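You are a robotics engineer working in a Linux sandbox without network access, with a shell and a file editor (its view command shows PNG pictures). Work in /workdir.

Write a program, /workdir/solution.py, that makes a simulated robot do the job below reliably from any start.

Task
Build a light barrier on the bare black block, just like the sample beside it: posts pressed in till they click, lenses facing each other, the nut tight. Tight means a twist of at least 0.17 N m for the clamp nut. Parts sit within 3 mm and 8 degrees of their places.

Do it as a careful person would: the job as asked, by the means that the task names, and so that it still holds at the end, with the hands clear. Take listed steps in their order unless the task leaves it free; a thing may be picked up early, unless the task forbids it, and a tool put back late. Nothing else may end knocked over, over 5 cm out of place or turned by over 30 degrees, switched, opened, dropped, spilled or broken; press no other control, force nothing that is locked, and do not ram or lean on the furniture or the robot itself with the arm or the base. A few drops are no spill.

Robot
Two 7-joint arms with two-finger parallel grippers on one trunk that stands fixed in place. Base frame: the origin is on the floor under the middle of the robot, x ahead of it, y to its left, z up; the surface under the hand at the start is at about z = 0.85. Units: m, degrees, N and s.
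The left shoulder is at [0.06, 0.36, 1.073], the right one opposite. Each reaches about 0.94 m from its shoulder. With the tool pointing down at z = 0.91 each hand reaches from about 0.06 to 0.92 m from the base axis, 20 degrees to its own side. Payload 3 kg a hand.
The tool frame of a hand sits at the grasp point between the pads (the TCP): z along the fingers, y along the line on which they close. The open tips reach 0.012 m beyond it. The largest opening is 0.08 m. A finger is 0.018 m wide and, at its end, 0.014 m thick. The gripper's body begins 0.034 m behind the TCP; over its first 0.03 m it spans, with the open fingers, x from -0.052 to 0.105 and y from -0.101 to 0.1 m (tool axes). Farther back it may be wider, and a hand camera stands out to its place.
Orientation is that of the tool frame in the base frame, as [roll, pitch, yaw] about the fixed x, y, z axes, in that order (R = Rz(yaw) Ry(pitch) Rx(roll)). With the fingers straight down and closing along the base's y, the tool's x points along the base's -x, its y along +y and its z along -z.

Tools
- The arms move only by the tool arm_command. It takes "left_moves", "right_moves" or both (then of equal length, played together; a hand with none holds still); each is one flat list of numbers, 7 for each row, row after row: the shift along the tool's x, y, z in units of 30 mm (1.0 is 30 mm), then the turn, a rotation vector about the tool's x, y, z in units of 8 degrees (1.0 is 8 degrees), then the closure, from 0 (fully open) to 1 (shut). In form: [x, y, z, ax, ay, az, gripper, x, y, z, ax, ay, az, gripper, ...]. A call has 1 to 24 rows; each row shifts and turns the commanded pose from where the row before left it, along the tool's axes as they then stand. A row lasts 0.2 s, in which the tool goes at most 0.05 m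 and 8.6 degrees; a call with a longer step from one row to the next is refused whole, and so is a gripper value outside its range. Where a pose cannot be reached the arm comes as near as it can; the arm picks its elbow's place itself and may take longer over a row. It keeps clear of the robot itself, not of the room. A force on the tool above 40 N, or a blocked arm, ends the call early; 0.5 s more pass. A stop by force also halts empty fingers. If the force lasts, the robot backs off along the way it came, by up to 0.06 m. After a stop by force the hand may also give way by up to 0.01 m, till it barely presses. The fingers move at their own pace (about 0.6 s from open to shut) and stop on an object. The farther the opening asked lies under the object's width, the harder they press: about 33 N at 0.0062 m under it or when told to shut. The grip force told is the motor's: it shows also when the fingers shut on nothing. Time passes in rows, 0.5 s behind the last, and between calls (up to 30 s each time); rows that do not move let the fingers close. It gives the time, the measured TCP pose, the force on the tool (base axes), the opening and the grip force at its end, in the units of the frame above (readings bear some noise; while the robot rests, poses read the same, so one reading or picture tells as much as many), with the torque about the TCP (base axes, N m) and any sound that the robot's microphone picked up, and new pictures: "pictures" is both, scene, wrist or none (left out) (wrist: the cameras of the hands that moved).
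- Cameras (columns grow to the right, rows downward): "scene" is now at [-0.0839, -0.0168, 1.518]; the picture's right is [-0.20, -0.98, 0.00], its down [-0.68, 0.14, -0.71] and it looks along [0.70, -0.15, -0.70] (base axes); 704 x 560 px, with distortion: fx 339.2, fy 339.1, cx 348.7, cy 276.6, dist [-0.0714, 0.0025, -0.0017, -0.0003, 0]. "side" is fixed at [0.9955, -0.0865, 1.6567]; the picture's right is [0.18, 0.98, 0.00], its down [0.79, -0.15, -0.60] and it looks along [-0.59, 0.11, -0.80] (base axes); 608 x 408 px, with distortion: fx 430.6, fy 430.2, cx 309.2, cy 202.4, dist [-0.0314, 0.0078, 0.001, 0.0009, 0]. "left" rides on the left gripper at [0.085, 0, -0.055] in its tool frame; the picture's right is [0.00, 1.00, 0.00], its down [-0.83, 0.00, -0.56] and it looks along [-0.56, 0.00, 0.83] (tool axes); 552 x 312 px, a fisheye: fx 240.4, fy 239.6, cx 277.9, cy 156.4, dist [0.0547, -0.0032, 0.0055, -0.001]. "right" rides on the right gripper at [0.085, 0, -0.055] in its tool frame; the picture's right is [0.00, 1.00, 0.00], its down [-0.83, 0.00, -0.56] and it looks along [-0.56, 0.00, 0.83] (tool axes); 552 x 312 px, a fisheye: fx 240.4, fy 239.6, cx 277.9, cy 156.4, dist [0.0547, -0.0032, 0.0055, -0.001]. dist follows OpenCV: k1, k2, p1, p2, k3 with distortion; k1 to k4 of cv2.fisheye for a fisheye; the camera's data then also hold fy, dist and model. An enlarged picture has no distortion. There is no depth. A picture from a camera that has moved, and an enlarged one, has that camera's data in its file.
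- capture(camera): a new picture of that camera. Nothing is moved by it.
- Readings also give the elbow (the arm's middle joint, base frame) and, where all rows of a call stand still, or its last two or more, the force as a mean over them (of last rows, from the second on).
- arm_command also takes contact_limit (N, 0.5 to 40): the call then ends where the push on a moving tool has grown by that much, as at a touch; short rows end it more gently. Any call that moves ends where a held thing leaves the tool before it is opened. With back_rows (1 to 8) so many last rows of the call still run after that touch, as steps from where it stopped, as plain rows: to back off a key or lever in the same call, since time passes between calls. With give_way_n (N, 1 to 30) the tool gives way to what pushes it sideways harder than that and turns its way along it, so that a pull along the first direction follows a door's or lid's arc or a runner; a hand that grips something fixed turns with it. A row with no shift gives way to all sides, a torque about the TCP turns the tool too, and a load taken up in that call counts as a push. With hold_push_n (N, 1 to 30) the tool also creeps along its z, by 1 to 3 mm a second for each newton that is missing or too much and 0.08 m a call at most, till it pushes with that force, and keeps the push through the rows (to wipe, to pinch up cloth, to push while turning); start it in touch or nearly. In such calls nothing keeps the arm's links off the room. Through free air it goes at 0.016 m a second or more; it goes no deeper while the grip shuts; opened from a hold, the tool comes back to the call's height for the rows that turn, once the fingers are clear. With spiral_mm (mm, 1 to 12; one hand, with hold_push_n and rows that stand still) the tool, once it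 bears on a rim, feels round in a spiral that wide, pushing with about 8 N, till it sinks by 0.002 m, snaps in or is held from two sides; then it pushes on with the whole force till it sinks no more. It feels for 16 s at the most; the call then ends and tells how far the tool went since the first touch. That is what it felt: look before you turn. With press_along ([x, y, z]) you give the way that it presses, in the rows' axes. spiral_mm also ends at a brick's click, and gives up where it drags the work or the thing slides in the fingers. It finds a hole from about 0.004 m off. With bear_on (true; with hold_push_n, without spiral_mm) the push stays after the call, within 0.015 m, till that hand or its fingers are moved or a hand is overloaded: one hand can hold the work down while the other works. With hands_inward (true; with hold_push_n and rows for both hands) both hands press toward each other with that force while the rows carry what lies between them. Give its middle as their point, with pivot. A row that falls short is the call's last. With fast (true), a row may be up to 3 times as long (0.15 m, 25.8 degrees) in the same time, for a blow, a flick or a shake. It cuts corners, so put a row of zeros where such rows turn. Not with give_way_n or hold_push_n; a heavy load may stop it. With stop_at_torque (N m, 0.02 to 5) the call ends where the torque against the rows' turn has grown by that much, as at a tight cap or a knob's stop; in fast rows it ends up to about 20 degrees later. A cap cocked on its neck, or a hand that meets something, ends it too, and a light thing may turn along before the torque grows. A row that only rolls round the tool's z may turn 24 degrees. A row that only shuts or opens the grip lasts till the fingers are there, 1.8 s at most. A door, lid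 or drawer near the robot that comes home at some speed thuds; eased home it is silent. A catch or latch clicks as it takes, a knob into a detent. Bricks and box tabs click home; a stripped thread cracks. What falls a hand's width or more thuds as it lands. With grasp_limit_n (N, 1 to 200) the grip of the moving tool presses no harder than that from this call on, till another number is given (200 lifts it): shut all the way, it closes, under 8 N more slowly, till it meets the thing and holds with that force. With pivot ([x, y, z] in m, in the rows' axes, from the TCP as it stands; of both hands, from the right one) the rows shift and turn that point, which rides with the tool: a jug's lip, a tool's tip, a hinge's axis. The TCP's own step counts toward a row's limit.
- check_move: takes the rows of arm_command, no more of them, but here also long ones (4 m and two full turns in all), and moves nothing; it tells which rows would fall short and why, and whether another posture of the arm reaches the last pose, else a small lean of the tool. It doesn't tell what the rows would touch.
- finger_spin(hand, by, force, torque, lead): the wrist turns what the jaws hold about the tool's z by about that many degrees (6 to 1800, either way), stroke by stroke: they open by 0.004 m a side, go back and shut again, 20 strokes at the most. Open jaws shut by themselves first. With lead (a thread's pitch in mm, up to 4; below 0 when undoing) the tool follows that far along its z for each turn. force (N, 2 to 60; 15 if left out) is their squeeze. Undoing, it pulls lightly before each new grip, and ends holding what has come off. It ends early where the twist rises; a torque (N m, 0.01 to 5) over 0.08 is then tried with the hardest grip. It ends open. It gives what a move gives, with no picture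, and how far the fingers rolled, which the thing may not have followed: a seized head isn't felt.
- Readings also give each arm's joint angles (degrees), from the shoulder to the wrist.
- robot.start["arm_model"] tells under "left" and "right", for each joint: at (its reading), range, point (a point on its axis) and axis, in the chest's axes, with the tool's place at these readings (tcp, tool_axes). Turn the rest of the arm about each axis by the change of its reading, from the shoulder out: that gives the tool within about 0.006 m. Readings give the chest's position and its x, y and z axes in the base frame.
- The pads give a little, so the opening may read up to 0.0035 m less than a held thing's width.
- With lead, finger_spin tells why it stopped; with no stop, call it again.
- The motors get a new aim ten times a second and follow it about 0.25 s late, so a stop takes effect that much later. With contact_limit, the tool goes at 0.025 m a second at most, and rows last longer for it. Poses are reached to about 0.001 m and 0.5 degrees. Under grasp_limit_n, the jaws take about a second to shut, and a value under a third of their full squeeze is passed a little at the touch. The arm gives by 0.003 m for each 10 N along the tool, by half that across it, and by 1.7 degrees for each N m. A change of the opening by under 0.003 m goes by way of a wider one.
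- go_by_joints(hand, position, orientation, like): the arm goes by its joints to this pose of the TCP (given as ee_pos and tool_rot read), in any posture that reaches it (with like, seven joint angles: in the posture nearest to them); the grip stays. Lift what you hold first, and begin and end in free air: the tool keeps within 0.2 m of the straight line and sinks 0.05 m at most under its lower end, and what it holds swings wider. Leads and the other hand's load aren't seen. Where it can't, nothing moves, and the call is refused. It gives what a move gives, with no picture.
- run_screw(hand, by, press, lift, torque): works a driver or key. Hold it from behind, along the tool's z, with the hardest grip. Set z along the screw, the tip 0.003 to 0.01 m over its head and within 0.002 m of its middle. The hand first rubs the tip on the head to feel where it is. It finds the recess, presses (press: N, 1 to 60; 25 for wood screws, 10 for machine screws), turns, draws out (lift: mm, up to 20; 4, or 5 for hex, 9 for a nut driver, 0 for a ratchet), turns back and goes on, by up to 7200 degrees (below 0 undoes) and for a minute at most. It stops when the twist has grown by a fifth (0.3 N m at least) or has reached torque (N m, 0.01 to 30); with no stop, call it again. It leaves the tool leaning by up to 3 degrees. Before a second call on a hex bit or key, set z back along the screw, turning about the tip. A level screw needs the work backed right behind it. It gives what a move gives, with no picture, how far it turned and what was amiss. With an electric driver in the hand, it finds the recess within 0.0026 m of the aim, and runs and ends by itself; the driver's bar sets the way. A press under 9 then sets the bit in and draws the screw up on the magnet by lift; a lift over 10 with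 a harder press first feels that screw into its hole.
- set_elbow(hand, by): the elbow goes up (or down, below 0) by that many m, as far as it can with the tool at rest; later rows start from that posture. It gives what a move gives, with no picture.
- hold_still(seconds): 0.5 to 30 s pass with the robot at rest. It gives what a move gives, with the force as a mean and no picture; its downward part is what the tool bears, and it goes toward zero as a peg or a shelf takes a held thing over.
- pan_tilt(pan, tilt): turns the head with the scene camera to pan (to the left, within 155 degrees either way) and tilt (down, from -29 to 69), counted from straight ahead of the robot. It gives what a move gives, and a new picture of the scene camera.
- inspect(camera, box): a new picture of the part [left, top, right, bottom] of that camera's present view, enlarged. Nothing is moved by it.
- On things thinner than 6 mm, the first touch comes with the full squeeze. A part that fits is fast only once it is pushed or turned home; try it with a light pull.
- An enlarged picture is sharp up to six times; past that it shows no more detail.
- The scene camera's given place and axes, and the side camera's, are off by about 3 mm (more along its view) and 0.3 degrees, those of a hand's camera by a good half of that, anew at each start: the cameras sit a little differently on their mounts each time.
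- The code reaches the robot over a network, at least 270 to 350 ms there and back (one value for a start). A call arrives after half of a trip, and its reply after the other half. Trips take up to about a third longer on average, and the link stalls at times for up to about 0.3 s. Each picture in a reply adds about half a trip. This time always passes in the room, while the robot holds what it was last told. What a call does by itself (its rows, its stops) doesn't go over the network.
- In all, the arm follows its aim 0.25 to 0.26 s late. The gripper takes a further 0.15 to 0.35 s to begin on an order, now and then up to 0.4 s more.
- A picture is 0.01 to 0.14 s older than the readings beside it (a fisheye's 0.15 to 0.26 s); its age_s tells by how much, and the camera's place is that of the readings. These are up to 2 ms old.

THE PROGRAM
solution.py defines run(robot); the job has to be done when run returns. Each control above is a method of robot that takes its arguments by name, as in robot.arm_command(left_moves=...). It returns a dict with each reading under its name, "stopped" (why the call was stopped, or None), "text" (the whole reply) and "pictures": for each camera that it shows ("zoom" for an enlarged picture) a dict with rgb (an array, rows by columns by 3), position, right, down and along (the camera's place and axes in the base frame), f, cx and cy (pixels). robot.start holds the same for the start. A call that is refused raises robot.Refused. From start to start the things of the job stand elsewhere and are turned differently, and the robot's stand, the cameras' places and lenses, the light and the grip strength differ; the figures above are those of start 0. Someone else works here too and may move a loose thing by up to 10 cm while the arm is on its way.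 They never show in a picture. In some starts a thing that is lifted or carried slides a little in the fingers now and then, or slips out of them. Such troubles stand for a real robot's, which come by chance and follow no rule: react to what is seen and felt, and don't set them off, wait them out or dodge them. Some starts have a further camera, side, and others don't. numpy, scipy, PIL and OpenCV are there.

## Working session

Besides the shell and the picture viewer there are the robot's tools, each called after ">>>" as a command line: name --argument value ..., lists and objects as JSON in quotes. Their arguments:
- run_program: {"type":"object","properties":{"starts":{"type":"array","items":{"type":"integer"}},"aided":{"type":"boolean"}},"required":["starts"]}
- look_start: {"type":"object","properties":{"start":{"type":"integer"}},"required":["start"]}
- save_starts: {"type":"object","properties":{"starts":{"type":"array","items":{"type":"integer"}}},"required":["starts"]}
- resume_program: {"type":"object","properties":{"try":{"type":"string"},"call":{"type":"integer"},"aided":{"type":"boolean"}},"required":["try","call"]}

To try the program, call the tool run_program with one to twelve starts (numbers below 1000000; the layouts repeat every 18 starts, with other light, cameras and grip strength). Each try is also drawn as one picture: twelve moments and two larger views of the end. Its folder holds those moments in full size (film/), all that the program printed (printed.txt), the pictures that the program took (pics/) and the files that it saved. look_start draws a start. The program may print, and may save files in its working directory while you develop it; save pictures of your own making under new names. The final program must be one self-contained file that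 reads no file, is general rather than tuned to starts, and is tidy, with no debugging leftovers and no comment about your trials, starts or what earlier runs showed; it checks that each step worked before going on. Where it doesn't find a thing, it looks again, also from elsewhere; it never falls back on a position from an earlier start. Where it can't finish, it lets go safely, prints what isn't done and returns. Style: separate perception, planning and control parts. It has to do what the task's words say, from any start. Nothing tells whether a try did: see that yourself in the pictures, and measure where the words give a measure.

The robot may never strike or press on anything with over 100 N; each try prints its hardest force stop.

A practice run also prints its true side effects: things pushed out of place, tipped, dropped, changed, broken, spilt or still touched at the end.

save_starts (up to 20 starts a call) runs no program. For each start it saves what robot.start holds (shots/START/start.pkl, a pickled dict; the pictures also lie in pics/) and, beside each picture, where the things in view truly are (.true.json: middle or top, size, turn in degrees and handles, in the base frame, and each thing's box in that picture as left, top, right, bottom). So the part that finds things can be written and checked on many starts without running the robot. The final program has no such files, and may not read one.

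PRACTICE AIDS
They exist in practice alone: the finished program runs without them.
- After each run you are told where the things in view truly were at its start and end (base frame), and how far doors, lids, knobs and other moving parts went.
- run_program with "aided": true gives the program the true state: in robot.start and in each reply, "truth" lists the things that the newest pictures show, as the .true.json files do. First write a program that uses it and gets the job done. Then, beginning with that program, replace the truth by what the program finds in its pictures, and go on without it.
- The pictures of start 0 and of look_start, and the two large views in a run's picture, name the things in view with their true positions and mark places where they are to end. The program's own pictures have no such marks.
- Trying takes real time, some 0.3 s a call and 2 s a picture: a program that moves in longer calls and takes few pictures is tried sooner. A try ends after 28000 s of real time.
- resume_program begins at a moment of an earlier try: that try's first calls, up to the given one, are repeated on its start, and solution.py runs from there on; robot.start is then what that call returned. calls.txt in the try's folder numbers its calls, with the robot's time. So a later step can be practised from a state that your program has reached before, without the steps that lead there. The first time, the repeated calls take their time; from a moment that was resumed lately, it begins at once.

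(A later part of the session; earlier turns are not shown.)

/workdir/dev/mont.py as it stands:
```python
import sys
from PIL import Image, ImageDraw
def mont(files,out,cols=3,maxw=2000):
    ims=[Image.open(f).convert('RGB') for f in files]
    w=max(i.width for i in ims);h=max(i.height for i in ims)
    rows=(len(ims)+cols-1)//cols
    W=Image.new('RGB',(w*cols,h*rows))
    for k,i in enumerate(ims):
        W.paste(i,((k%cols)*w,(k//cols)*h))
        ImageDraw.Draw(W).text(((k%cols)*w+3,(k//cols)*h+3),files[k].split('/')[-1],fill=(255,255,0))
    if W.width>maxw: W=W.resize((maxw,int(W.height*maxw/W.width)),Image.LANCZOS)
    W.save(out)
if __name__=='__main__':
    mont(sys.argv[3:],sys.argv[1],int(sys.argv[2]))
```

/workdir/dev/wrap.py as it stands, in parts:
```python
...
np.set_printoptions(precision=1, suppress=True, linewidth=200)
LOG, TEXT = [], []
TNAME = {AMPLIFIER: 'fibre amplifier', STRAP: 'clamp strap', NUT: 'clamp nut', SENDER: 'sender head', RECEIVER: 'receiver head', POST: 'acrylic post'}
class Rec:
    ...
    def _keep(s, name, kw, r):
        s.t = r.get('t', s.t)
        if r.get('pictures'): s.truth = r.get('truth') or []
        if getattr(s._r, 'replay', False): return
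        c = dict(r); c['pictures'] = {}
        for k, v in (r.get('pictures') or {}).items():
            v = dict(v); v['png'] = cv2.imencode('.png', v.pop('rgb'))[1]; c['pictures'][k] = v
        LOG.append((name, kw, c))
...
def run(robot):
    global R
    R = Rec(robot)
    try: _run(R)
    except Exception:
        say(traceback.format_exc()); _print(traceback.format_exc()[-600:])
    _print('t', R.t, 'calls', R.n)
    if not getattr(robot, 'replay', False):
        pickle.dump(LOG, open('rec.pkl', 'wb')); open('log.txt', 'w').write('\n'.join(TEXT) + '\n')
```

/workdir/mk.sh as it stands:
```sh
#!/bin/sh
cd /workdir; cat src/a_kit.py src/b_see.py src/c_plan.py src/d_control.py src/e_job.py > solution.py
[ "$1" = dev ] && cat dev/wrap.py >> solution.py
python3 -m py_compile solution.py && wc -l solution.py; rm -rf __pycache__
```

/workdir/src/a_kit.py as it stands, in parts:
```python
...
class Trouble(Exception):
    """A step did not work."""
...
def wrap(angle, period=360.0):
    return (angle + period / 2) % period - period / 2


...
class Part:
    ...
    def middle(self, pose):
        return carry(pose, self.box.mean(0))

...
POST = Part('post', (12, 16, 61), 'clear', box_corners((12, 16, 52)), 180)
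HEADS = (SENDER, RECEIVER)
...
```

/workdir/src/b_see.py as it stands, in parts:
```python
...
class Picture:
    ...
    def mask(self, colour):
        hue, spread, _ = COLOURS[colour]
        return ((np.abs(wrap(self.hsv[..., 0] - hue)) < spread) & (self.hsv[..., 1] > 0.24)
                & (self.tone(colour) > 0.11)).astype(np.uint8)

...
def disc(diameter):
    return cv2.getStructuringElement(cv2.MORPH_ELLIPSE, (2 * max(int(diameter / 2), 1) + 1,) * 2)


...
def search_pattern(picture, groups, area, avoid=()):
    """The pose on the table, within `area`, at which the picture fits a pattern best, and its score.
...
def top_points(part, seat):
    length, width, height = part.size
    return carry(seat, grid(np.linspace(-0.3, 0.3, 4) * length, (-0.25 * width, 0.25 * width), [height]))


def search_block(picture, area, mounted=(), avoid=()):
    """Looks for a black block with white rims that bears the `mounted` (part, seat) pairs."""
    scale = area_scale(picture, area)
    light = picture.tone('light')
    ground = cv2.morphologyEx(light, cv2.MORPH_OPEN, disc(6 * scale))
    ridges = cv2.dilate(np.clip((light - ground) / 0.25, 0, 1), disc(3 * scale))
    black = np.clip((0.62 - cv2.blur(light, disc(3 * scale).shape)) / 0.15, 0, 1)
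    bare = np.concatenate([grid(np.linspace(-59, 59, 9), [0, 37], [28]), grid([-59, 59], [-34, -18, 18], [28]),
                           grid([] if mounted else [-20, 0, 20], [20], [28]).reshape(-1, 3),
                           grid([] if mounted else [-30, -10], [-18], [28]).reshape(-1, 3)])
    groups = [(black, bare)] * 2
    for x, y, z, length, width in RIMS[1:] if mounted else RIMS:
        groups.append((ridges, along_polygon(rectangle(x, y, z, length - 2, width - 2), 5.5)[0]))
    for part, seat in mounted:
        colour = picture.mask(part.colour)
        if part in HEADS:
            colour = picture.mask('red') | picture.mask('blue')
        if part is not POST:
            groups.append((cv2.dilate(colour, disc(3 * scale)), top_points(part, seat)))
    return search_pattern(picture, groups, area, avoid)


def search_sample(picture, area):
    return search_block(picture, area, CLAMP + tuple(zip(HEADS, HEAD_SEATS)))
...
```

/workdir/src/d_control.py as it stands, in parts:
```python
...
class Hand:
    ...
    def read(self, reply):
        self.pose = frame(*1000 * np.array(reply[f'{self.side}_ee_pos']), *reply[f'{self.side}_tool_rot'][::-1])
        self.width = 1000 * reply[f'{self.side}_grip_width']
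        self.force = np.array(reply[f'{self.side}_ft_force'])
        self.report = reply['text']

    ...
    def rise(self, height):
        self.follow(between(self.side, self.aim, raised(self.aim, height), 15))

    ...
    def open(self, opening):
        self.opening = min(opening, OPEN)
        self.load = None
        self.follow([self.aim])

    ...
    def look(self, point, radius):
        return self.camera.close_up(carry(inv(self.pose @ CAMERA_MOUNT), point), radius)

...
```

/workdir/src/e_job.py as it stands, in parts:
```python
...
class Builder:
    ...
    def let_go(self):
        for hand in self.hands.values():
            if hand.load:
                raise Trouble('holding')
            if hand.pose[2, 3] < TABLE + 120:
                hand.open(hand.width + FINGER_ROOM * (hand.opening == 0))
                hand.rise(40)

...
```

>>> run_program --starts '[3,0]' --aided true

```text
start 3: the program ran to its end; ended at 309 s after 180 calls; force stops 0; side effects: none; picture: runs/015_start3/film.png
truly, at the start (base frame, m): barrier block middle [0.565, 0.08, 0.884], turned 149.0 degrees; sender head middle [0.731, -0.115, 0.86], turned -90.0 degrees; receiver head middle [0.667, -0.194, 0.86], turned 42.0 degrees; fibre amplifier middle [0.562, -0.153, 0.859], turned 110.0 degrees; clamp strap middle [0.395, 0.031, 0.854], turned 17.0 degrees; acrylic post middle [0.601, -0.043, 0.888], turned -46.0 degrees; acrylic post middle [0.634, -0.077, 0.888], turned -46.0 degrees; clamp nut middle [0.514, -0.014, 0.857], turned -82.0 degrees; controller power switch middle [0.699, 0.346, 0.973], turned to 18.0 degrees (shut -18.0, open 18.0); zero button middle [0.767, 0.273, 0.959], slid to -0.0 (shut 0.0, open 0.003); gate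 cable plug middle [0.653, 0.279, 0.878], turned -45.0 degrees; bulb test button middle [0.813, 0.227, 0.959], slid to -0.0 (shut 0.0, open 0.003); seat cable plug middle [0.701, 0.231, 0.878], turned -45.0 degrees; holder cable plug middle [0.748, 0.183, 0.878], turned -45.0 degrees; sample barrier middle [0.461, 0.205, 0.9], turned -53.0 degrees; post holder middle [0.617, -0.06, 0.86], turned -46.0 degrees
truly, at the end (base frame, m): barrier block middle [0.565, 0.081, 0.884], turned 149.0 degrees; sender head middle [0.731, -0.115, 0.86], turned -90.0 degrees; receiver head middle [0.667, -0.194, 0.86], turned 42.0 degrees; fibre amplifier middle [0.596, 0.083, 0.887], turned 149.0 degrees; clamp strap middle [0.557, 0.107, 0.9], turned 148.0 degrees; acrylic post middle [0.601, -0.043, 0.888], turned -46.0 degrees; acrylic post middle [0.635, -0.077, 0.888], turned -46.0 degrees; clamp nut middle [0.56, 0.105, 0.912], turned -86.0 degrees; sample barrier middle [0.461, 0.205, 0.9], turned -53.0 degrees; controller power switch middle [0.699, 0.346, 0.973], turned to 18.0 degrees (shut -18.0, open 18.0); gate cable plug middle [0.653, 0.279, 0.878], turned -45.0 degrees
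truly, parts that move: controller power switch turns from -18 (shut) to 18 (open) degrees: 18 at the start, 18 to 18 on the way, 18 at the end; zero button slides from 0 (shut) to 3 (open) mm: -0 at the start, -0 to -0 on the way, -0 at the end; bulb test button slides from 0 (shut) to 3 (open) mm: -0 at the start, -0 to -0 on the way, -0 at the end
Trying again: the left hand did not get to where it should.
Not finished: holding.
t 308.8 calls 180

start 0: the program ran to its end; ended at 435 s after 260 calls; force stops 0; side effects: none; picture: runs/015_start0/film.png
truly, at the start (base frame, m): barrier block middle [0.491, 0.044, 0.884], turned -136.0 degrees; sender head middle [0.521, -0.072, 0.86], turned -3.0 degrees; receiver head middle [0.731, -0.104, 0.86], turned 8.0 degrees; fibre amplifier middle [0.297, 0.101, 0.859], turned -91.0 degrees; clamp strap middle [0.351, 0.044, 0.854], turned -20.0 degrees; acrylic post middle [0.607, -0.013, 0.888], turned -45.0 degrees; acrylic post middle [0.641, -0.046, 0.888], turned -45.0 degrees; clamp nut middle [0.453, -0.08, 0.857], turned -53.0 degrees; controller power switch middle [0.664, 0.382, 0.973], turned to 18.0 degrees (shut -18.0, open 18.0); zero button middle [0.732, 0.308, 0.959], slid to -0.0 (shut 0.0, open 0.003); bulb test button middle [0.778, 0.262, 0.959], slid to -0.0 (shut 0.0, open 0.003); seat cable plug middle [0.665, 0.266, 0.878], turned -45.0 degrees; gate cable plug middle [0.618, 0.314, 0.878], turned -45.0 degrees; holder cable plug middle [0.713, 0.218, 0.878], turned -45.0 degrees; post holder middle [0.624, -0.03, 0.86], turned -45.0 degrees; sample barrier middle [0.389, 0.215, 0.9], turned -58.0 degrees
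truly, at the end (base frame, m): barrier block middle [0.491, 0.044, 0.884], turned -136.0 degrees; sender head middle [0.532, 0.053, 0.94], turned -136.0 degrees; receiver head middle [0.731, -0.104, 0.86], turned 8.0 degrees; fibre amplifier middle [0.496, 0.074, 0.887], turned -136.0 degrees; clamp strap middle [0.463, 0.043, 0.9], turned -137.0 degrees; acrylic post middle [0.477, 0.0, 0.909], turned 44.0 degrees; acrylic post middle [0.535, 0.056, 0.909], turned 45.0 degrees; clamp nut middle [0.466, 0.045, 0.912], turned -138.0 degrees; post holder middle [0.624, -0.03, 0.86], turned -45.0 degrees; sample barrier middle [0.389, 0.215, 0.9], turned -58.0 degrees; holder cable plug middle [0.713, 0.218, 0.878], turned -45.0 degrees; seat cable plug middle [0.665, 0.266, 0.878], turned -45.0 degrees; gate cable plug middle [0.618, 0.314, 0.878], turned -45.0 degrees; controller power switch middle [0.664, 0.382, 0.973], turned to 18.0 degrees (shut -18.0, open 18.0); holder sensor cable middle [0.802, 0.025, 0.861]; gate sensor cable middle [0.817, -0.015, 0.857]
truly, parts that move: controller power switch turns from -18 (shut) to 18 (open) degrees: 18 at the start, 18 to 18 on the way, 18 at the end; zero button slides from 0 (shut) to 3 (open) mm: -0 at the start, -0 to -0 on the way, -0 at the end; bulb test button slides from 0 (shut) to 3 (open) mm: -0 at the start, -0 to -0 on the way, -0 at the end
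 picture in pictures), key=lambda found: found[1])
                        ^^^^^^^^^^^^^^^^^^^^^^^^^^^^^^^^^^^^^^^^^^^^^^^^^^^^^
  File "solution.py", line 1251, in <genexpr>
    rough, score = max((search_block(picture, around(world.block, 110), world.mounted, [world.sample])
                        ~~~~~~~~~~~~^^^^^^^^^^^^^^^^^^^^^^^^^^^^^^^^^^^^^^^^^^^^^^^^^^^^^^^^^^^^^^^^^^
  File "solution.py", line 519, in search_block
    colour = picture.mask(part.colour)
  File "solution.py", line 214, in mask
    hue, spread, _ = COLOURS[colour]
                     ~~~~~~~^^^^^^^^
KeyError: 'clear'

t 434.0 calls 260
```

```bash
cd /workdir && wc -l src/*; cut -c1-190 runs/015_start0/log.txt; tail -12 runs/015_start3/log.txt | cut -c1-250
```

```text
  140 src/a_kit.py
  526 src/b_see.py
  375 src/c_plan.py
  100 src/d_control.py
  388 src/e_job.py
 1529 totalcut: runs/015_start0/log.txt: No such file or directory
tail: cannot open 'runs/015_start3/log.txt' for reading: No such file or directory
```

```bash
cd /workdir && ls runs/015_start0/pics | grep png | tr '\n' ' '; cat runs/015_start0/pics/005_zoom.json; head -8 runs/015_start0/calls.txt | cut -c1-200; tail -8 runs/015_start3/calls.txt | cut -c1-260; du -sh runs/015*; df -h /workdir | tail -1
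```

```text
000_left.png 000_right.png 000_scene.png 000_side.png 004_scene.png 005_zoom.png 006_zoom.png 009_zoom.png 011_zoom.png 014_zoom.png 018_zoom.png 020_zoom.png 023_zoom.png 025_zoom.png 028_zoom.png 032_zoom.png 035_zoom.png 037_zoom.png 038_zoom.png 047_zoom.png 052_zoom.png 055_zoom.png 057_zoom.png 059_zoom.png 062_zoom.png 064_zoom.png 067_zoom.png 068_zoom.png 070_zoom.png 075_zoom.png 078_zoom.png 080_zoom.png 083_zoom.png 090_zoom.png 092_zoom.png 094_zoom.png 095_zoom.png 099_zoom.png 104_zoom.png 107_zoom.png 115_zoom.png 121_zoom.png 132_zoom.png 139_zoom.png 148_zoom.png 154_zoom.png 165_zoom.png 175_zoom.png 183_zoom.png 190_zoom.png 214_zoom.png 218_zoom.png 220_zoom.png 222_zoom.png 224_zoom.png 226_zoom.png 228_zoom.png 229_zoom.png 233_zoom.png 237_zoom.png 239_zoom.png 243_zoom.png 245_zoom.png 251_zoom.png 253_zoom.png 255_zoom.png 256_zoom.png 260_zoom.png 264_zoom.png 266_zoom.png 268_zoom.png 271_zoom.png 273_zoom.png 276_zoom.png 278_zoom.png 280_zoom.png 281_zoom.png 286_zoom.png 291_zoom.png 294_zoom.png 296_zoom.png 298_zoom.png {"position": [-0.086, 0.0, 1.5116], "right": [0.0005, -1.0, 0.0], "down": [-0.7541, -0.0004, -0.6567], "along": [0.6567, 0.0003, -0.7541], "f": 536.8, "cx": 380.1, "cy": 285.0, "age_s": 0.046}1 3.1 s arm_command
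2 5.4 s arm_command
3 6.9 s pan_tilt
4 7.5 s inspect
5 10.4 s inspect
6 14.7 s arm_command
7 15.0 s inspect
8 19.3 s arm_command
173 298.1 s arm_command
174 299.1 s arm_command
175 300.6 s arm_command
176 300.9 s inspect
177 302.3 s arm_command
178 302.6 s inspect
179 305.1 s arm_command
180 308.8 s arm_command
36M	runs/015_start0
27M	runs/015_start3
/dev/vda        252G  1.8G   80G   3% /
```

View /workdir/runs/015_start3/film.png

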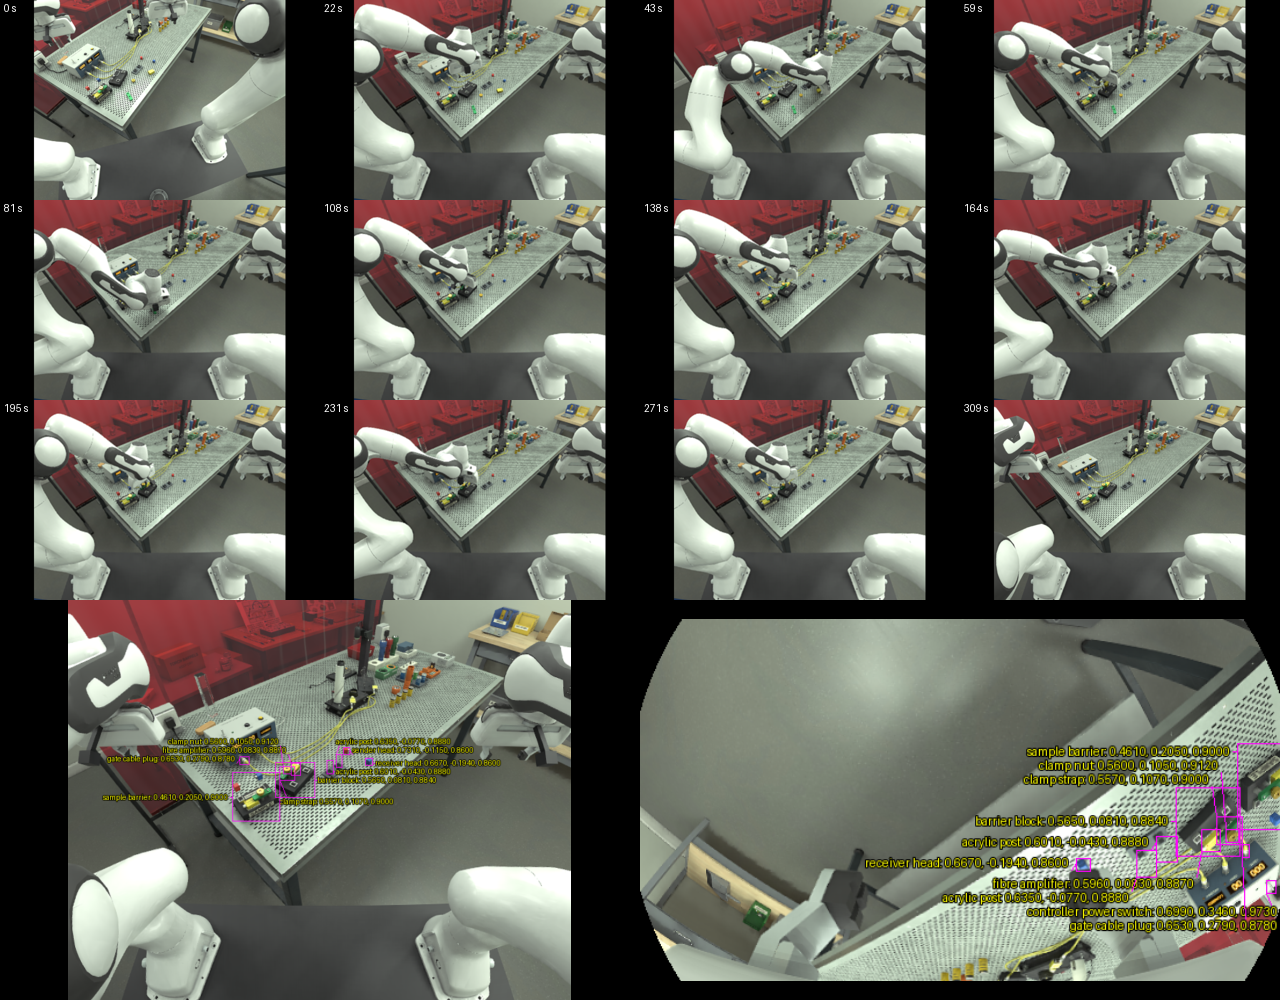

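```bash
cd /workdir && python3 dev/mont.py pics/a.png 4 $(ls runs/015_start3/pics/*zoom.png | tail -4) $(ls runs/015_start0/pics/{222,226,228,229}_zoom.png)
```

```text
(no output)
```

View /workdir/pics/a.png

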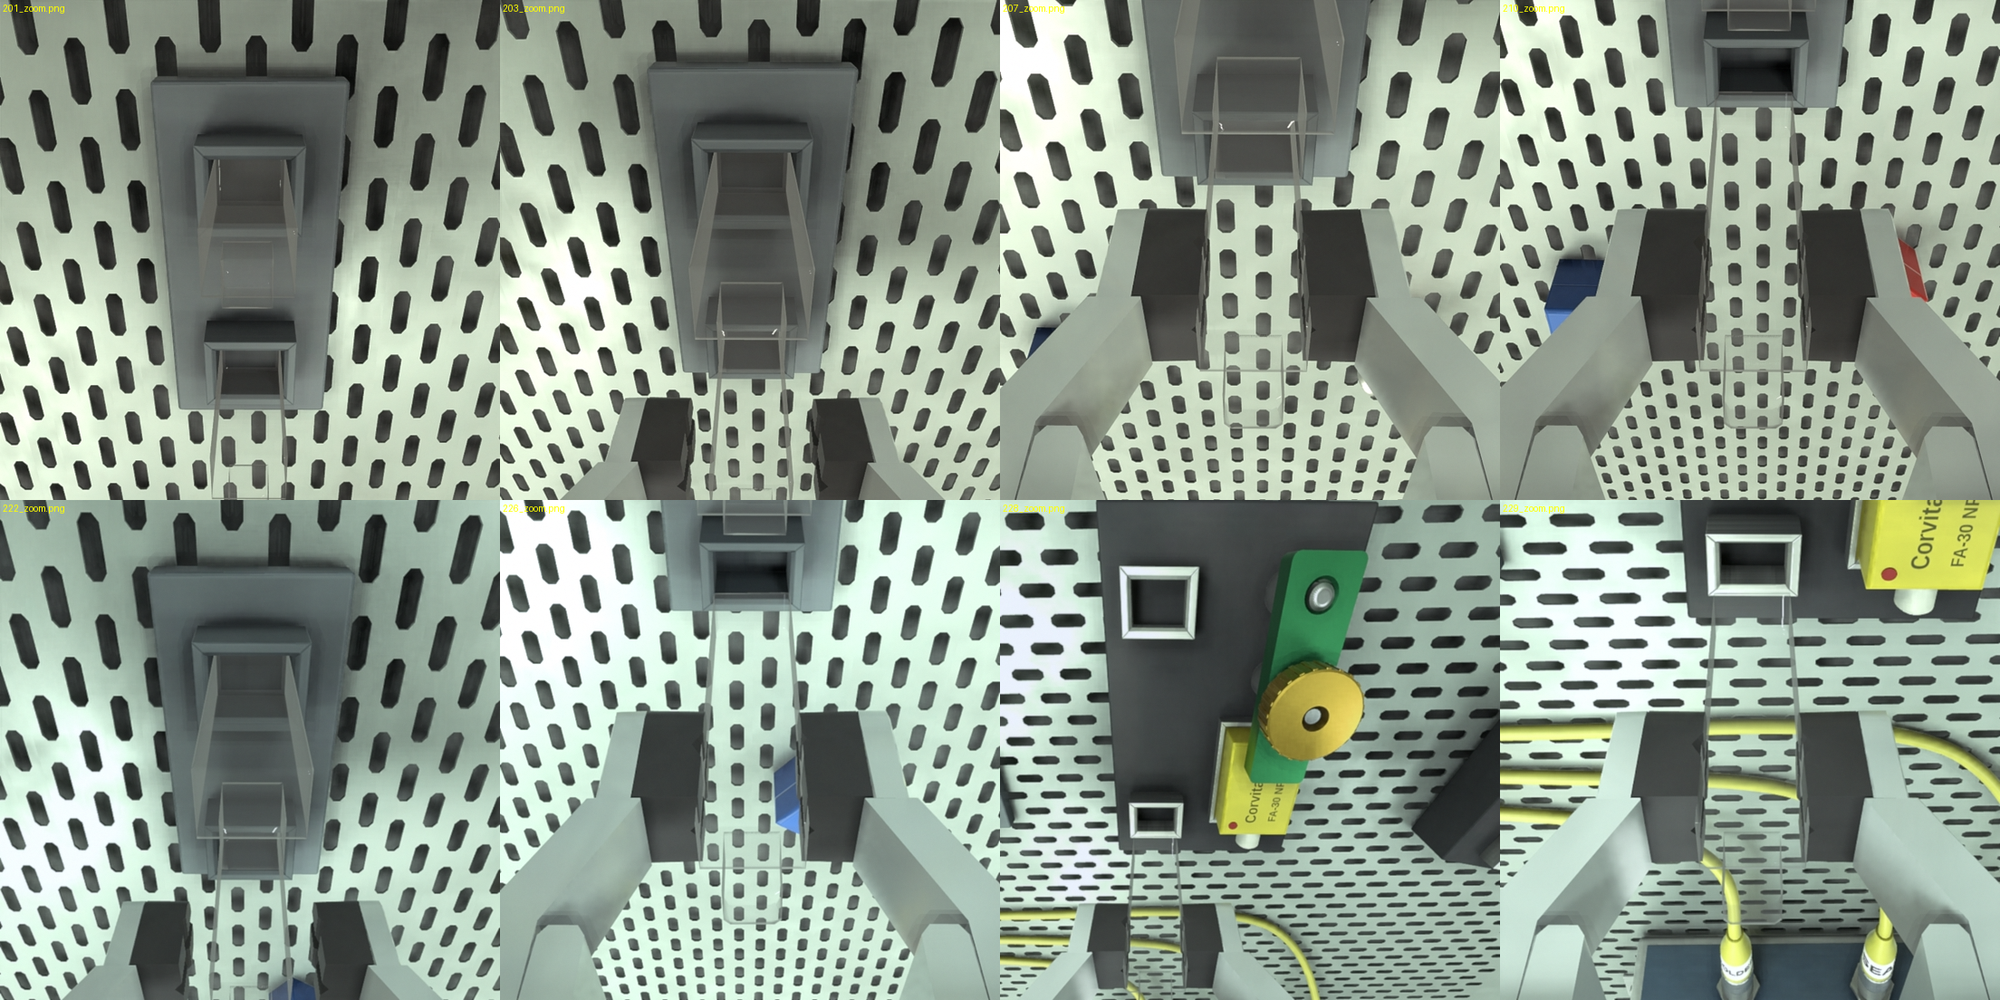

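```bash
cd /workdir && python3 - <<'E'
s=open('dev/wrap.py').read()
s=s.replace("if getattr(s._r, 'replay', False): return","if REPLAY: return").replace("if not getattr(robot, 'replay', False):","if not REPLAY:")
s=s.replace("LOG, TEXT = [], []","LOG, TEXT, REPLAY = [], [], False")
s=s.replace("v = dict(v); v['png'] = cv2.imencode('.png', v.pop('rgb'))[1]; c['pictures'][k] = v","v = dict(v); v['sum'] = int(v.pop('rgb').sum()); c['pictures'][k] = v")
open('dev/wrap.py','w').write(s)
s=open('src/b_see.py').read()
old=s[s.index("    for part, seat in mounted:\n"):s.index("    return search_pattern(picture, groups, area, avoid)\n\n\ndef search_sample")]
new='''    for part, seat in mounted:
        if part is not POST:
            colour = picture.mask('red') | picture.mask('blue') if part in HEADS else picture.mask(part.colour)
            groups.append((cv2.dilate(colour, disc(3 * scale)), top_points(part, seat)))
'''
s=s.replace(old,new)
open('src/b_see.py','w').write(s)
s=open('src/e_job.py').read()
s=s.replace('''            if hand.load:
                raise Trouble('holding')
''','''            if hand.load and hand.width > 5:
                raise Trouble('holding')
            if hand.load:
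                part, held = hand.load
                hand.look(part.middle(hand.pose @ held), 200)
                hand.open(40)
                hand.rise(40)
                hand.look(part.middle(hand.pose @ held) - [0, 0, 80], 200)
''')
open('src/e_job.py','w').write(s)
E
./mk.sh dev
```

```text
1615 solution.py
```

>>> run_program --starts '[1,2,3,4,5,6,7,8]' --aided true

```text
start 1: the program ran to its end; ended at 528 s after 328 calls; force stops 0; side effects: none; picture: runs/016_start1/film.png
truly, at the start (base frame, m): barrier block middle [0.512, 0.095, 0.884], turned -46.0 degrees; sender head middle [0.372, 0.059, 0.86], turned -31.0 degrees; receiver head middle [0.617, 0.017, 0.86], turned 53.0 degrees; fibre amplifier middle [0.391, 0.144, 0.859], turned -169.0 degrees; clamp strap middle [0.683, -0.108, 0.854], turned 94.0 degrees; acrylic post middle [0.694, 0.039, 0.888], turned -28.0 degrees; acrylic post middle [0.737, 0.016, 0.888], turned -28.0 degrees; clamp nut middle [0.572, -0.034, 0.857], turned -136.0 degrees; controller power switch middle [0.699, 0.417, 0.973], turned to 18.0 degrees (shut -18.0, open 18.0); zero button middle [0.767, 0.343, 0.959], slid to -0.0 (shut 0.0, open 0.003); bulb test button middle [0.813, 0.297, 0.959], slid to -0.0 (shut 0.0, open 0.003); seat cable plug middle [0.701, 0.302, 0.878], turned -45.0 degrees; gate cable plug middle [0.653, 0.349, 0.878], turned -45.0 degrees; holder cable plug middle [0.748, 0.254, 0.878], turned -45.0 degrees; sample barrier middle [0.457, 0.263, 0.9], turned -22.0 degrees; post holder middle [0.715, 0.028, 0.86], turned -28.0 degrees
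truly, at the end (base frame, m): barrier block middle [0.512, 0.095, 0.884], turned -47.0 degrees; sender head middle [0.503, 0.136, 0.94], turned -46.0 degrees; receiver head middle [0.553, 0.083, 0.94], turned 134.0 degrees; fibre amplifier middle [0.482, 0.1, 0.887], turned -47.0 degrees; clamp strap middle [0.513, 0.067, 0.9], turned -48.0 degrees; acrylic post middle [0.5, 0.139, 0.909], turned -46.0 degrees; acrylic post middle [0.555, 0.081, 0.909], turned -47.0 degrees; clamp nut middle [0.51, 0.07, 0.912], turned -157.0 degrees; sample barrier middle [0.457, 0.263, 0.9], turned -22.0 degrees; controller power switch middle [0.699, 0.417, 0.973], turned to 18.0 degrees (shut -18.0, open 18.0); gate cable plug middle [0.653, 0.349, 0.878], turned -45.0 degrees
truly, parts that move: controller power switch turns from -18 (shut) to 18 (open) degrees: 18 at the start, 18 to 18 on the way, 18 at the end; zero button slides from 0 (shut) to 3 (open) mm: -0 at the start, -0 to -0 on the way, -0 at the end; bulb test button slides from 0 (shut) to 3 (open) mm: -0 at the start, -0 to -0 on the way, -0 at the end; black torch switch slides from 0 (shut) to 7 (open) mm: -0 at the start, -0 to -0 on the way, -0 at the end; sprung fixture plate slides from 0 (shut) to 4 (open) mm: -0 at the start, -0 to -0 on the way, -0 at the end
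Trying again: the clamp strap is not where it was.
The light barrier is built.
t 527.9 calls 328

start 2: the program ran to its end; ended at 575 s after 341 calls; force stops 0; side effects: none; picture: runs/016_start2/film.png
truly, at the start (base frame, m): barrier block middle [0.496, 0.136, 0.884], turned -50.0 degrees; sender head middle [0.403, -0.027, 0.86], turned -175.0 degrees; receiver head middle [0.441, 0.078, 0.86], turned -106.0 degrees; fibre amplifier middle [0.302, 0.062, 0.859], turned 132.0 degrees; clamp strap middle [0.471, -0.04, 0.854], turned -140.0 degrees; acrylic post middle [0.618, 0.068, 0.888], turned -50.0 degrees; acrylic post middle [0.648, 0.031, 0.888], turned -50.0 degrees; clamp nut middle [0.541, 0.028, 0.857], turned -124.0 degrees; controller power switch middle [0.629, 0.417, 0.973], turned to 18.0 degrees (shut -18.0, open 18.0); zero button middle [0.697, 0.343, 0.959], slid to -0.0 (shut 0.0, open 0.003); gate cable plug middle [0.582, 0.349, 0.878], turned -45.0 degrees; seat cable plug middle [0.63, 0.301, 0.878], turned -45.0 degrees; bulb test button middle [0.742, 0.297, 0.959], slid to -0.0 (shut 0.0, open 0.003); sample barrier middle [0.363, 0.234, 0.9], turned -21.0 degrees; holder cable plug middle [0.678, 0.253, 0.878], turned -45.0 degrees; post holder middle [0.633, 0.05, 0.86], turned -50.0 degrees
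truly, at the end (base frame, m): barrier block middle [0.496, 0.136, 0.884], turned -50.0 degrees; sender head middle [0.489, 0.178, 0.94], turned -49.0 degrees; receiver head middle [0.537, 0.122, 0.94], turned 130.0 degrees; fibre amplifier middle [0.467, 0.143, 0.887], turned -50.0 degrees; clamp strap middle [0.496, 0.108, 0.9], turned -50.0 degrees; acrylic post middle [0.487, 0.181, 0.909], turned -49.0 degrees; acrylic post middle [0.539, 0.12, 0.909], turned -50.0 degrees; clamp nut middle [0.493, 0.111, 0.912], turned -149.0 degrees; controller power switch middle [0.629, 0.417, 0.973], turned to 18.0 degrees (shut -18.0, open 18.0); sample barrier middle [0.363, 0.234, 0.9], turned -21.0 degrees; gate cable plug middle [0.582, 0.349, 0.878], turned -45.0 degrees; zero button middle [0.697, 0.343, 0.959], slid to -0.0 (shut 0.0, open 0.003); seat cable plug middle [0.63, 0.301, 0.878], turned -45.0 degrees; bulb test button middle [0.742, 0.297, 0.959], slid to -0.0 (shut 0.0, open 0.003)
truly, parts that move: controller power switch turns from -18 (shut) to 18 (open) degrees: 18 at the start, 18 to 18 on the way, 18 at the end; zero button slides from 0 (shut) to 3 (open) mm: -0 at the start, -0 to -0 on the way, -0 at the end; bulb test button slides from 0 (shut) to 3 (open) mm: -0 at the start, -0 to -0 on the way, -0 at the end
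Trying again: the left hand did not get to where it should.
Trying again: the fingers met something on their way to the clamp strap.
Trying again: the left hand did not get to where it should.
The light barrier is built.
t 575.2 calls 341

start 3: the program ran to its end; ended at 108 s after 59 calls; force stops 0; side effects: bg amp is still touched; picture: runs/016_start3/film.png
truly, at the start (base frame, m): barrier block middle [0.565, 0.08, 0.884], turned 149.0 degrees; sender head middle [0.731, -0.115, 0.86], turned -90.0 degrees; receiver head middle [0.667, -0.194, 0.86], turned 42.0 degrees; fibre amplifier middle [0.562, -0.153, 0.859], turned 110.0 degrees; clamp strap middle [0.395, 0.031, 0.854], turned 17.0 degrees; acrylic post middle [0.601, -0.043, 0.888], turned -46.0 degrees; acrylic post middle [0.634, -0.077, 0.888], turned -46.0 degrees; clamp nut middle [0.514, -0.014, 0.857], turned -82.0 degrees; controller power switch middle [0.699, 0.346, 0.973], turned to 18.0 degrees (shut -18.0, open 18.0); zero button middle [0.767, 0.273, 0.959], slid to -0.0 (shut 0.0, open 0.003); gate cable plug middle [0.653, 0.279, 0.878], turned -45.0 degrees; bulb test button middle [0.813, 0.227, 0.959], slid to -0.0 (shut 0.0, open 0.003); seat cable plug middle [0.701, 0.231, 0.878], turned -45.0 degrees; holder cable plug middle [0.748, 0.183, 0.878], turned -45.0 degrees; sample barrier middle [0.461, 0.205, 0.9], turned -53.0 degrees; post holder middle [0.617, -0.06, 0.86], turned -46.0 degrees
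truly, at the end (base frame, m): barrier block middle [0.565, 0.08, 0.884], turned 149.0 degrees; sender head middle [0.731, -0.115, 0.86], turned -90.0 degrees; receiver head middle [0.667, -0.194, 0.86], turned 42.0 degrees; fibre amplifier middle [0.365, 0.431, 1.135], turned 180.0 degrees; clamp strap middle [0.395, 0.031, 0.854], turned 17.0 degrees; acrylic post middle [0.601, -0.043, 0.888], turned -46.0 degrees; acrylic post middle [0.634, -0.077, 0.888], turned -46.0 degrees; clamp nut middle [0.514, -0.014, 0.857], turned -82.0 degrees; sample barrier middle [0.461, 0.205, 0.9], turned -53.0 degrees; controller power switch middle [0.699, 0.346, 0.973], turned to 18.0 degrees (shut -18.0, open 18.0); gate cable plug middle [0.653, 0.279, 0.878], turned -45.0 degrees
truly, parts that move: controller power switch turns from -18 (shut) to 18 (open) degrees: 18 at the start, 18 to 18 on the way, 18 at the end; zero button slides from 0 (shut) to 3 (open) mm: -0 at the start, -0 to -0 on the way, -0 at the end; bulb test button slides from 0 (shut) to 3 (open) mm: -0 at the start, -0 to -0 on the way, -0 at the end
Trying again: the amplifier does not go into its seat.
Not finished: holding.
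t 107.5 calls 59

start 4: the program ran to its end; ended at 154 s after 100 calls; force stops 0; side effects: bg strap is still touched; picture: runs/016_start4/film.png
truly, at the start (base frame, m): barrier block middle [0.629, 0.042, 0.884], turned -43.0 degrees; sender head middle [0.669, -0.109, 0.86], turned 103.0 degrees; receiver head middle [0.633, -0.071, 0.86], turned -102.0 degrees; fibre amplifier middle [0.554, -0.023, 0.859], turned -58.0 degrees; clamp strap middle [0.777, -0.146, 0.854], turned 134.0 degrees; acrylic post middle [0.761, -0.062, 0.888], turned -45.0 degrees; acrylic post middle [0.795, -0.096, 0.888], turned -45.0 degrees; clamp nut middle [0.492, -0.037, 0.857], turned -17.0 degrees; controller power switch middle [0.77, 0.346, 0.973], turned to 18.0 degrees (shut -18.0, open 18.0); zero button middle [0.838, 0.273, 0.959], slid to -0.0 (shut 0.0, open 0.003); gate cable plug middle [0.724, 0.279, 0.878], turned -45.0 degrees; bulb test button middle [0.884, 0.227, 0.959], slid to -0.0 (shut 0.0, open 0.003); seat cable plug middle [0.771, 0.231, 0.878], turned -45.0 degrees; holder cable plug middle [0.819, 0.183, 0.878], turned -45.0 degrees; sample barrier middle [0.477, 0.125, 0.9], turned -38.0 degrees
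truly, at the end (base frame, m): barrier block middle [0.629, 0.042, 0.884], turned -43.0 degrees; sender head middle [0.669, -0.109, 0.86], turned 103.0 degrees; receiver head middle [0.633, -0.071, 0.86], turned -102.0 degrees; fibre amplifier middle [0.599, 0.045, 0.887], turned -44.0 degrees; clamp strap middle [0.702, -0.123, 0.915], turned 160.0 degrees; acrylic post middle [0.761, -0.062, 0.888], turned -45.0 degrees; acrylic post middle [0.795, -0.096, 0.888], turned -45.0 degrees; clamp nut middle [0.492, -0.037, 0.857], turned -17.0 degrees; post holder middle [0.778, -0.079, 0.86], turned -45.0 degrees; gate sensor cable middle [0.923, -0.05, 0.857]; holder sensor cable middle [0.909, -0.01, 0.861]; seat sensor cable middle [0.968, -0.076, 0.855]; holder cable plug middle [0.819, 0.183, 0.878], turned -45.0 degrees; sample barrier middle [0.477, 0.125, 0.9], turned -38.0 degrees; seat cable plug middle [0.771, 0.231, 0.878], turned -45.0 degrees; bulb test button middle [0.884, 0.227, 0.959], slid to -0.0 (shut 0.0, open 0.003)
truly, parts that move: controller power switch turns from -18 (shut) to 18 (open) degrees: 18 at the start, 18 to 18 on the way, 18 at the end; zero button slides from 0 (shut) to 3 (open) mm: -0 at the start, -0 to -0 on the way, -0 at the end; bulb test button slides from 0 (shut) to 3 (open) mm: -0 at the start, -0 to -0 on the way, -0 at the end; sprung fixture plate slides from 0 (shut) to 4 (open) mm: -0 at the start, -0 to -0 on the way, -0 at the end
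Trying again: the clamp strap is not where it was.
   if not self.follow(poses[1:-1]) or apart(self.pose, goal) > 12:
           ~~~~~~~~~~~^^^^^^^^^^^^^
  File "solution.py", line 1074, in follow
    reply = self.robot.arm_command(**{f'{self.side}_moves': [round(float(value), 5) for value in rows]}, **options)
  File "solution.py", line 1556, in g
    r = f(**kw); s._keep(name, kw, r); s.n += 1
    return self._answer()
           ~~~~~~~~~~~~^^
Refused: row 1 steps farther than a row can; nothing moved

t 153.5 calls 99

start 5: the program ran to its end; ended at 521 s after 312 calls; force stops 0; side effects: none; picture: runs/016_start5/film.png
truly, at the start (base frame, m): barrier block middle [0.535, 0.15, 0.884], turned -52.0 degrees; sender head middle [0.407, 0.031, 0.86], turned -29.0 degrees; receiver head middle [0.437, 0.074, 0.86], turned -18.0 degrees; fibre amplifier middle [0.324, 0.134, 0.859], turned -58.0 degrees; clamp strap middle [0.294, 0.185, 0.854], turned 36.0 degrees; acrylic post middle [0.652, 0.049, 0.888], turned -21.0 degrees; acrylic post middle [0.696, 0.032, 0.888], turned -21.0 degrees; clamp nut middle [0.489, -0.018, 0.857], turned -177.0 degrees; controller power switch middle [0.664, 0.452, 0.973], turned to 18.0 degrees (shut -18.0, open 18.0); zero button middle [0.732, 0.378, 0.959], slid to -0.0 (shut 0.0, open 0.003); gate cable plug middle [0.618, 0.384, 0.878], turned -45.0 degrees; post holder middle [0.674, 0.041, 0.86], turned -21.0 degrees; bulb test button middle [0.778, 0.332, 0.959], slid to -0.0 (shut 0.0, open 0.003); seat cable plug middle [0.665, 0.337, 0.878], turned -45.0 degrees; holder cable plug middle [0.713, 0.289, 0.878], turned -45.0 degrees; sample barrier middle [0.394, 0.26, 0.9], turned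 -37.0 degrees
truly, at the end (base frame, m): barrier block middle [0.535, 0.15, 0.884], turned -51.0 degrees; sender head middle [0.53, 0.192, 0.94], turned -51.0 degrees; receiver head middle [0.575, 0.135, 0.94], turned 128.0 degrees; fibre amplifier middle [0.505, 0.158, 0.887], turned -52.0 degrees; clamp strap middle [0.534, 0.123, 0.9], turned -52.0 degrees; acrylic post middle [0.577, 0.133, 0.909], turned -52.0 degrees; acrylic post middle [0.527, 0.195, 0.909], turned -51.0 degrees; clamp nut middle [0.532, 0.126, 0.912], turned 160.0 degrees; sample barrier middle [0.394, 0.26, 0.9], turned -37.0 degrees; controller power switch middle [0.664, 0.452, 0.973], turned to 18.0 degrees (shut -18.0, open 18.0); gate cable plug middle [0.618, 0.384, 0.878], turned -45.0 degrees; seat cable plug middle [0.665, 0.337, 0.878], turned -45.0 degrees; zero button middle [0.732, 0.378, 0.959], slid to -0.0 (shut 0.0, open 0.003)
truly, parts that move: controller power switch turns from -18 (shut) to 18 (open) degrees: 18 at the start, 18 to 18 on the way, 18 at the end; zero button slides from 0 (shut) to 3 (open) mm: -0 at the start, -0 to -0 on the way, -0 at the end; bulb test button slides from 0 (shut) to 3 (open) mm: -0 at the start, -0 to -0 on the way, -0 at the end
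The light barrier is built.
t 520.4 calls 312

start 6: the program ran to its end; ended at 131 s after 75 calls; force stops 0; side effects: bg amp is still touched; picture: runs/016_start6/film.png
truly, at the start (base frame, m): barrier block middle [0.677, 0.075, 0.884], turned -54.0 degrees; sender head middle [0.701, -0.082, 0.86], turned -69.0 degrees; receiver head middle [0.851, -0.073, 0.86], turned 9.0 degrees; fibre amplifier middle [0.485, -0.001, 0.859], turned 111.0 degrees; clamp strap middle [0.659, -0.143, 0.854], turned 164.0 degrees; acrylic post middle [0.735, -0.038, 0.888], turned -48.0 degrees; acrylic post middle [0.767, -0.074, 0.888], turned -48.0 degrees; clamp nut middle [0.629, -0.03, 0.857], turned 173.0 degrees; controller power switch middle [0.805, 0.382, 0.973], turned to 18.0 degrees (shut -18.0, open 18.0); sample barrier middle [0.551, 0.049, 0.9], turned -45.0 degrees; zero button middle [0.873, 0.308, 0.959], slid to -0.0 (shut 0.0, open 0.003); gate cable plug middle [0.759, 0.314, 0.878], turned -45.0 degrees; seat cable plug middle [0.807, 0.266, 0.878], turned -45.0 degrees; bulb test button middle [0.919, 0.262, 0.959], slid to -0.0 (shut 0.0, open 0.003); holder cable plug middle [0.854, 0.218, 0.878], turned -45.0 degrees; post holder middle [0.751, -0.056, 0.86], turned -48.0 degrees
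truly, at the end (base frame, m): barrier block middle [0.676, 0.076, 0.884], turned -55.0 degrees; sender head middle [0.701, -0.082, 0.86], turned -69.0 degrees; receiver head middle [0.851, -0.073, 0.86], turned 9.0 degrees; fibre amplifier middle [0.347, 0.429, 1.124], turned 0.0 degrees; clamp strap middle [0.659, -0.143, 0.854], turned 164.0 degrees; acrylic post middle [0.735, -0.038, 0.888], turned -48.0 degrees; acrylic post middle [0.767, -0.074, 0.888], turned -48.0 degrees; clamp nut middle [0.629, -0.03, 0.857], turned 173.0 degrees
truly, parts that move: controller power switch turns from -18 (shut) to 18 (open) degrees: 18 at the start, 18 to 18 on the way, 18 at the end; zero button slides from 0 (shut) to 3 (open) mm: -0 at the start, -0 to -0 on the way, -0 at the end; bulb test button slides from 0 (shut) to 3 (open) mm: -0 at the start, -0 to -0 on the way, -0 at the end
Trying again: the amplifier does not go into its seat.
Not finished: holding.
t 130.9 calls 75

start 7: the program ran to its end; ended at 421 s after 252 calls; force stops 0; side effects: none; picture: runs/016_start7/film.png
truly, at the start (base frame, m): barrier block middle [0.703, 0.102, 0.884], turned -49.0 degrees; sender head middle [0.855, -0.048, 0.86], turned -126.0 degrees; receiver head middle [0.801, -0.157, 0.86], turned -99.0 degrees; fibre amplifier middle [0.581, -0.073, 0.859], turned 169.0 degrees; clamp strap middle [0.533, 0.027, 0.854], turned -154.0 degrees; acrylic post middle [0.692, -0.094, 0.888], turned -15.0 degrees; acrylic post middle [0.739, -0.106, 0.888], turned -15.0 degrees; clamp nut middle [0.644, 0.033, 0.857], turned 144.0 degrees; sample barrier middle [0.522, 0.193, 0.9], turned -22.0 degrees; gate cable plug middle [0.759, 0.314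, 0.878], turned -45.0 degrees; controller power switch middle [0.805, 0.382, 0.973], turned to 18.0 degrees (shut -18.0, open 18.0); post holder middle [0.715, -0.1, 0.86], turned -15.0 degrees; seat cable plug middle [0.807, 0.266, 0.878], turned -45.0 degrees; zero button middle [0.873, 0.308, 0.959], slid to -0.0 (shut 0.0, open 0.003)
truly, at the end (base frame, m): barrier block middle [0.703, 0.102, 0.884], turned -49.0 degrees; sender head middle [0.855, -0.048, 0.86], turned -126.0 degrees; receiver head middle [0.801, -0.157, 0.86], turned -99.0 degrees; fibre amplifier middle [0.672, 0.108, 0.887], turned -48.0 degrees; clamp strap middle [0.703, 0.075, 0.9], turned -49.0 degrees; acrylic post middle [0.693, 0.146, 0.909], turned -48.0 degrees; acrylic post middle [0.746, 0.087, 0.909], turned -48.0 degrees; clamp nut middle [0.7, 0.077, 0.912], turned 67.0 degrees; post holder middle [0.715, -0.1, 0.86], turned -15.0 degrees; gate sensor cable middle [0.958, -0.014, 0.857]; holder sensor cable middle [0.944, 0.025, 0.861]; seat sensor cable middle [1.003, -0.04, 0.855]; holder cable plug middle [0.854, 0.218, 0.878], turned -45.0 degrees; seat cable plug middle [0.807, 0.266, 0.878], turned -45.0 degrees; optical fibre middle [1.131, -0.058, 0.956]; bulb test button middle [0.919, 0.262, 0.959], slid to -0.0 (shut 0.0, open 0.003)
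truly, parts that move: controller power switch turns from -18 (shut) to 18 (open) degrees: 18 at the start, 18 to 18 on the way, 18 at the end; zero button slides from 0 (shut) to 3 (open) mm: -0 at the start, -0 to -0 on the way, -0 at the end; bulb test button slides from 0 (shut) to 3 (open) mm: -0 at the start, -0 to -0 on the way, -0 at the end
   if not self.follow(poses[1:-1]) or apart(self.pose, goal) > 12:
           ~~~~~~~~~~~^^^^^^^^^^^^^
  File "solution.py", line 1074, in follow
    reply = self.robot.arm_command(**{f'{self.side}_moves': [round(float(value), 5) for value in rows]}, **options)
  File "solution.py", line 1556, in g
    r = f(**kw); s._keep(name, kw, r); s.n += 1
    return self._answer()
           ~~~~~~~~~~~~^^
Refused: row 1 steps farther than a row can; nothing moved

t 420.2 calls 251

start 8: the program ran to its end; ended at 556 s after 361 calls; force stops 0; side effects: none; picture: runs/016_start8/film.png
truly, at the start (base frame, m): barrier block middle [0.54, 0.165, 0.884], turned -57.0 degrees; sender head middle [0.384, 0.101, 0.86], turned 102.0 degrees; receiver head middle [0.416, 0.133, 0.86], turned -172.0 degrees; fibre amplifier middle [0.497, -0.006, 0.859], turned 94.0 degrees; clamp strap middle [0.658, -0.027, 0.854], turned -140.0 degrees; acrylic post middle [0.61, 0.067, 0.888], turned -50.0 degrees; acrylic post middle [0.641, 0.03, 0.888], turned -50.0 degrees; clamp nut middle [0.455, 0.099, 0.857], turned -164.0 degrees; post holder middle [0.626, 0.048, 0.86], turned -50.0 degrees; sample barrier middle [0.344, 0.218, 0.9], turned -36.0 degrees; controller power switch middle [0.664, 0.452, 0.973], turned to 18.0 degrees (shut -18.0, open 18.0); gate cable plug middle [0.618, 0.384, 0.878],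 turned -45.0 degrees; zero button middle [0.732, 0.378, 0.959], slid to -0.0 (shut 0.0, open 0.003); seat cable plug middle [0.665, 0.337, 0.878], turned -45.0 degrees; bulb test button middle [0.778, 0.332, 0.959], slid to -0.0 (shut 0.0, open 0.003); holder cable plug middle [0.713, 0.289, 0.878], turned -45.0 degrees
truly, at the end (base frame, m): barrier block middle [0.539, 0.165, 0.884], turned -58.0 degrees; sender head middle [0.538, 0.207, 0.94], turned -58.0 degrees; receiver head middle [0.576, 0.145, 0.94], turned 122.0 degrees; fibre amplifier middle [0.511, 0.176, 0.887], turned -58.0 degrees; clamp strap middle [0.534, 0.138, 0.9], turned -58.0 degrees; acrylic post middle [0.536, 0.21, 0.909], turned -57.0 degrees; acrylic post middle [0.578, 0.142, 0.909], turned -58.0 degrees; clamp nut middle [0.532, 0.141, 0.912], turned 162.0 degrees; sample barrier middle [0.344, 0.218, 0.9], turned -36.0 degrees; controller power switch middle [0.664, 0.452, 0.973], turned to 18.0 degrees (shut -18.0, open 18.0); gate cable plug middle [0.618, 0.384, 0.878], turned -45.0 degrees; seat cable plug middle [0.665, 0.337, 0.878], turned -45.0 degrees; zero button middle [0.732, 0.378, 0.959], slid to -0.0 (shut 0.0, open 0.003)
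truly, parts that move: controller power switch turns from -18 (shut) to 18 (open) degrees: 18 at the start, 18 to 18 on the way, 18 at the end; zero button slides from 0 (shut) to 3 (open) mm: -0 at the start, -0 to -0 on the way, -0 at the end; bulb test button slides from 0 (shut) to 3 (open) mm: -0 at the start, -0 to -0 on the way, -0 at the end
Trying again: the sender head is not where it was.
The light barrier is built.
t 555.5 calls 361
```

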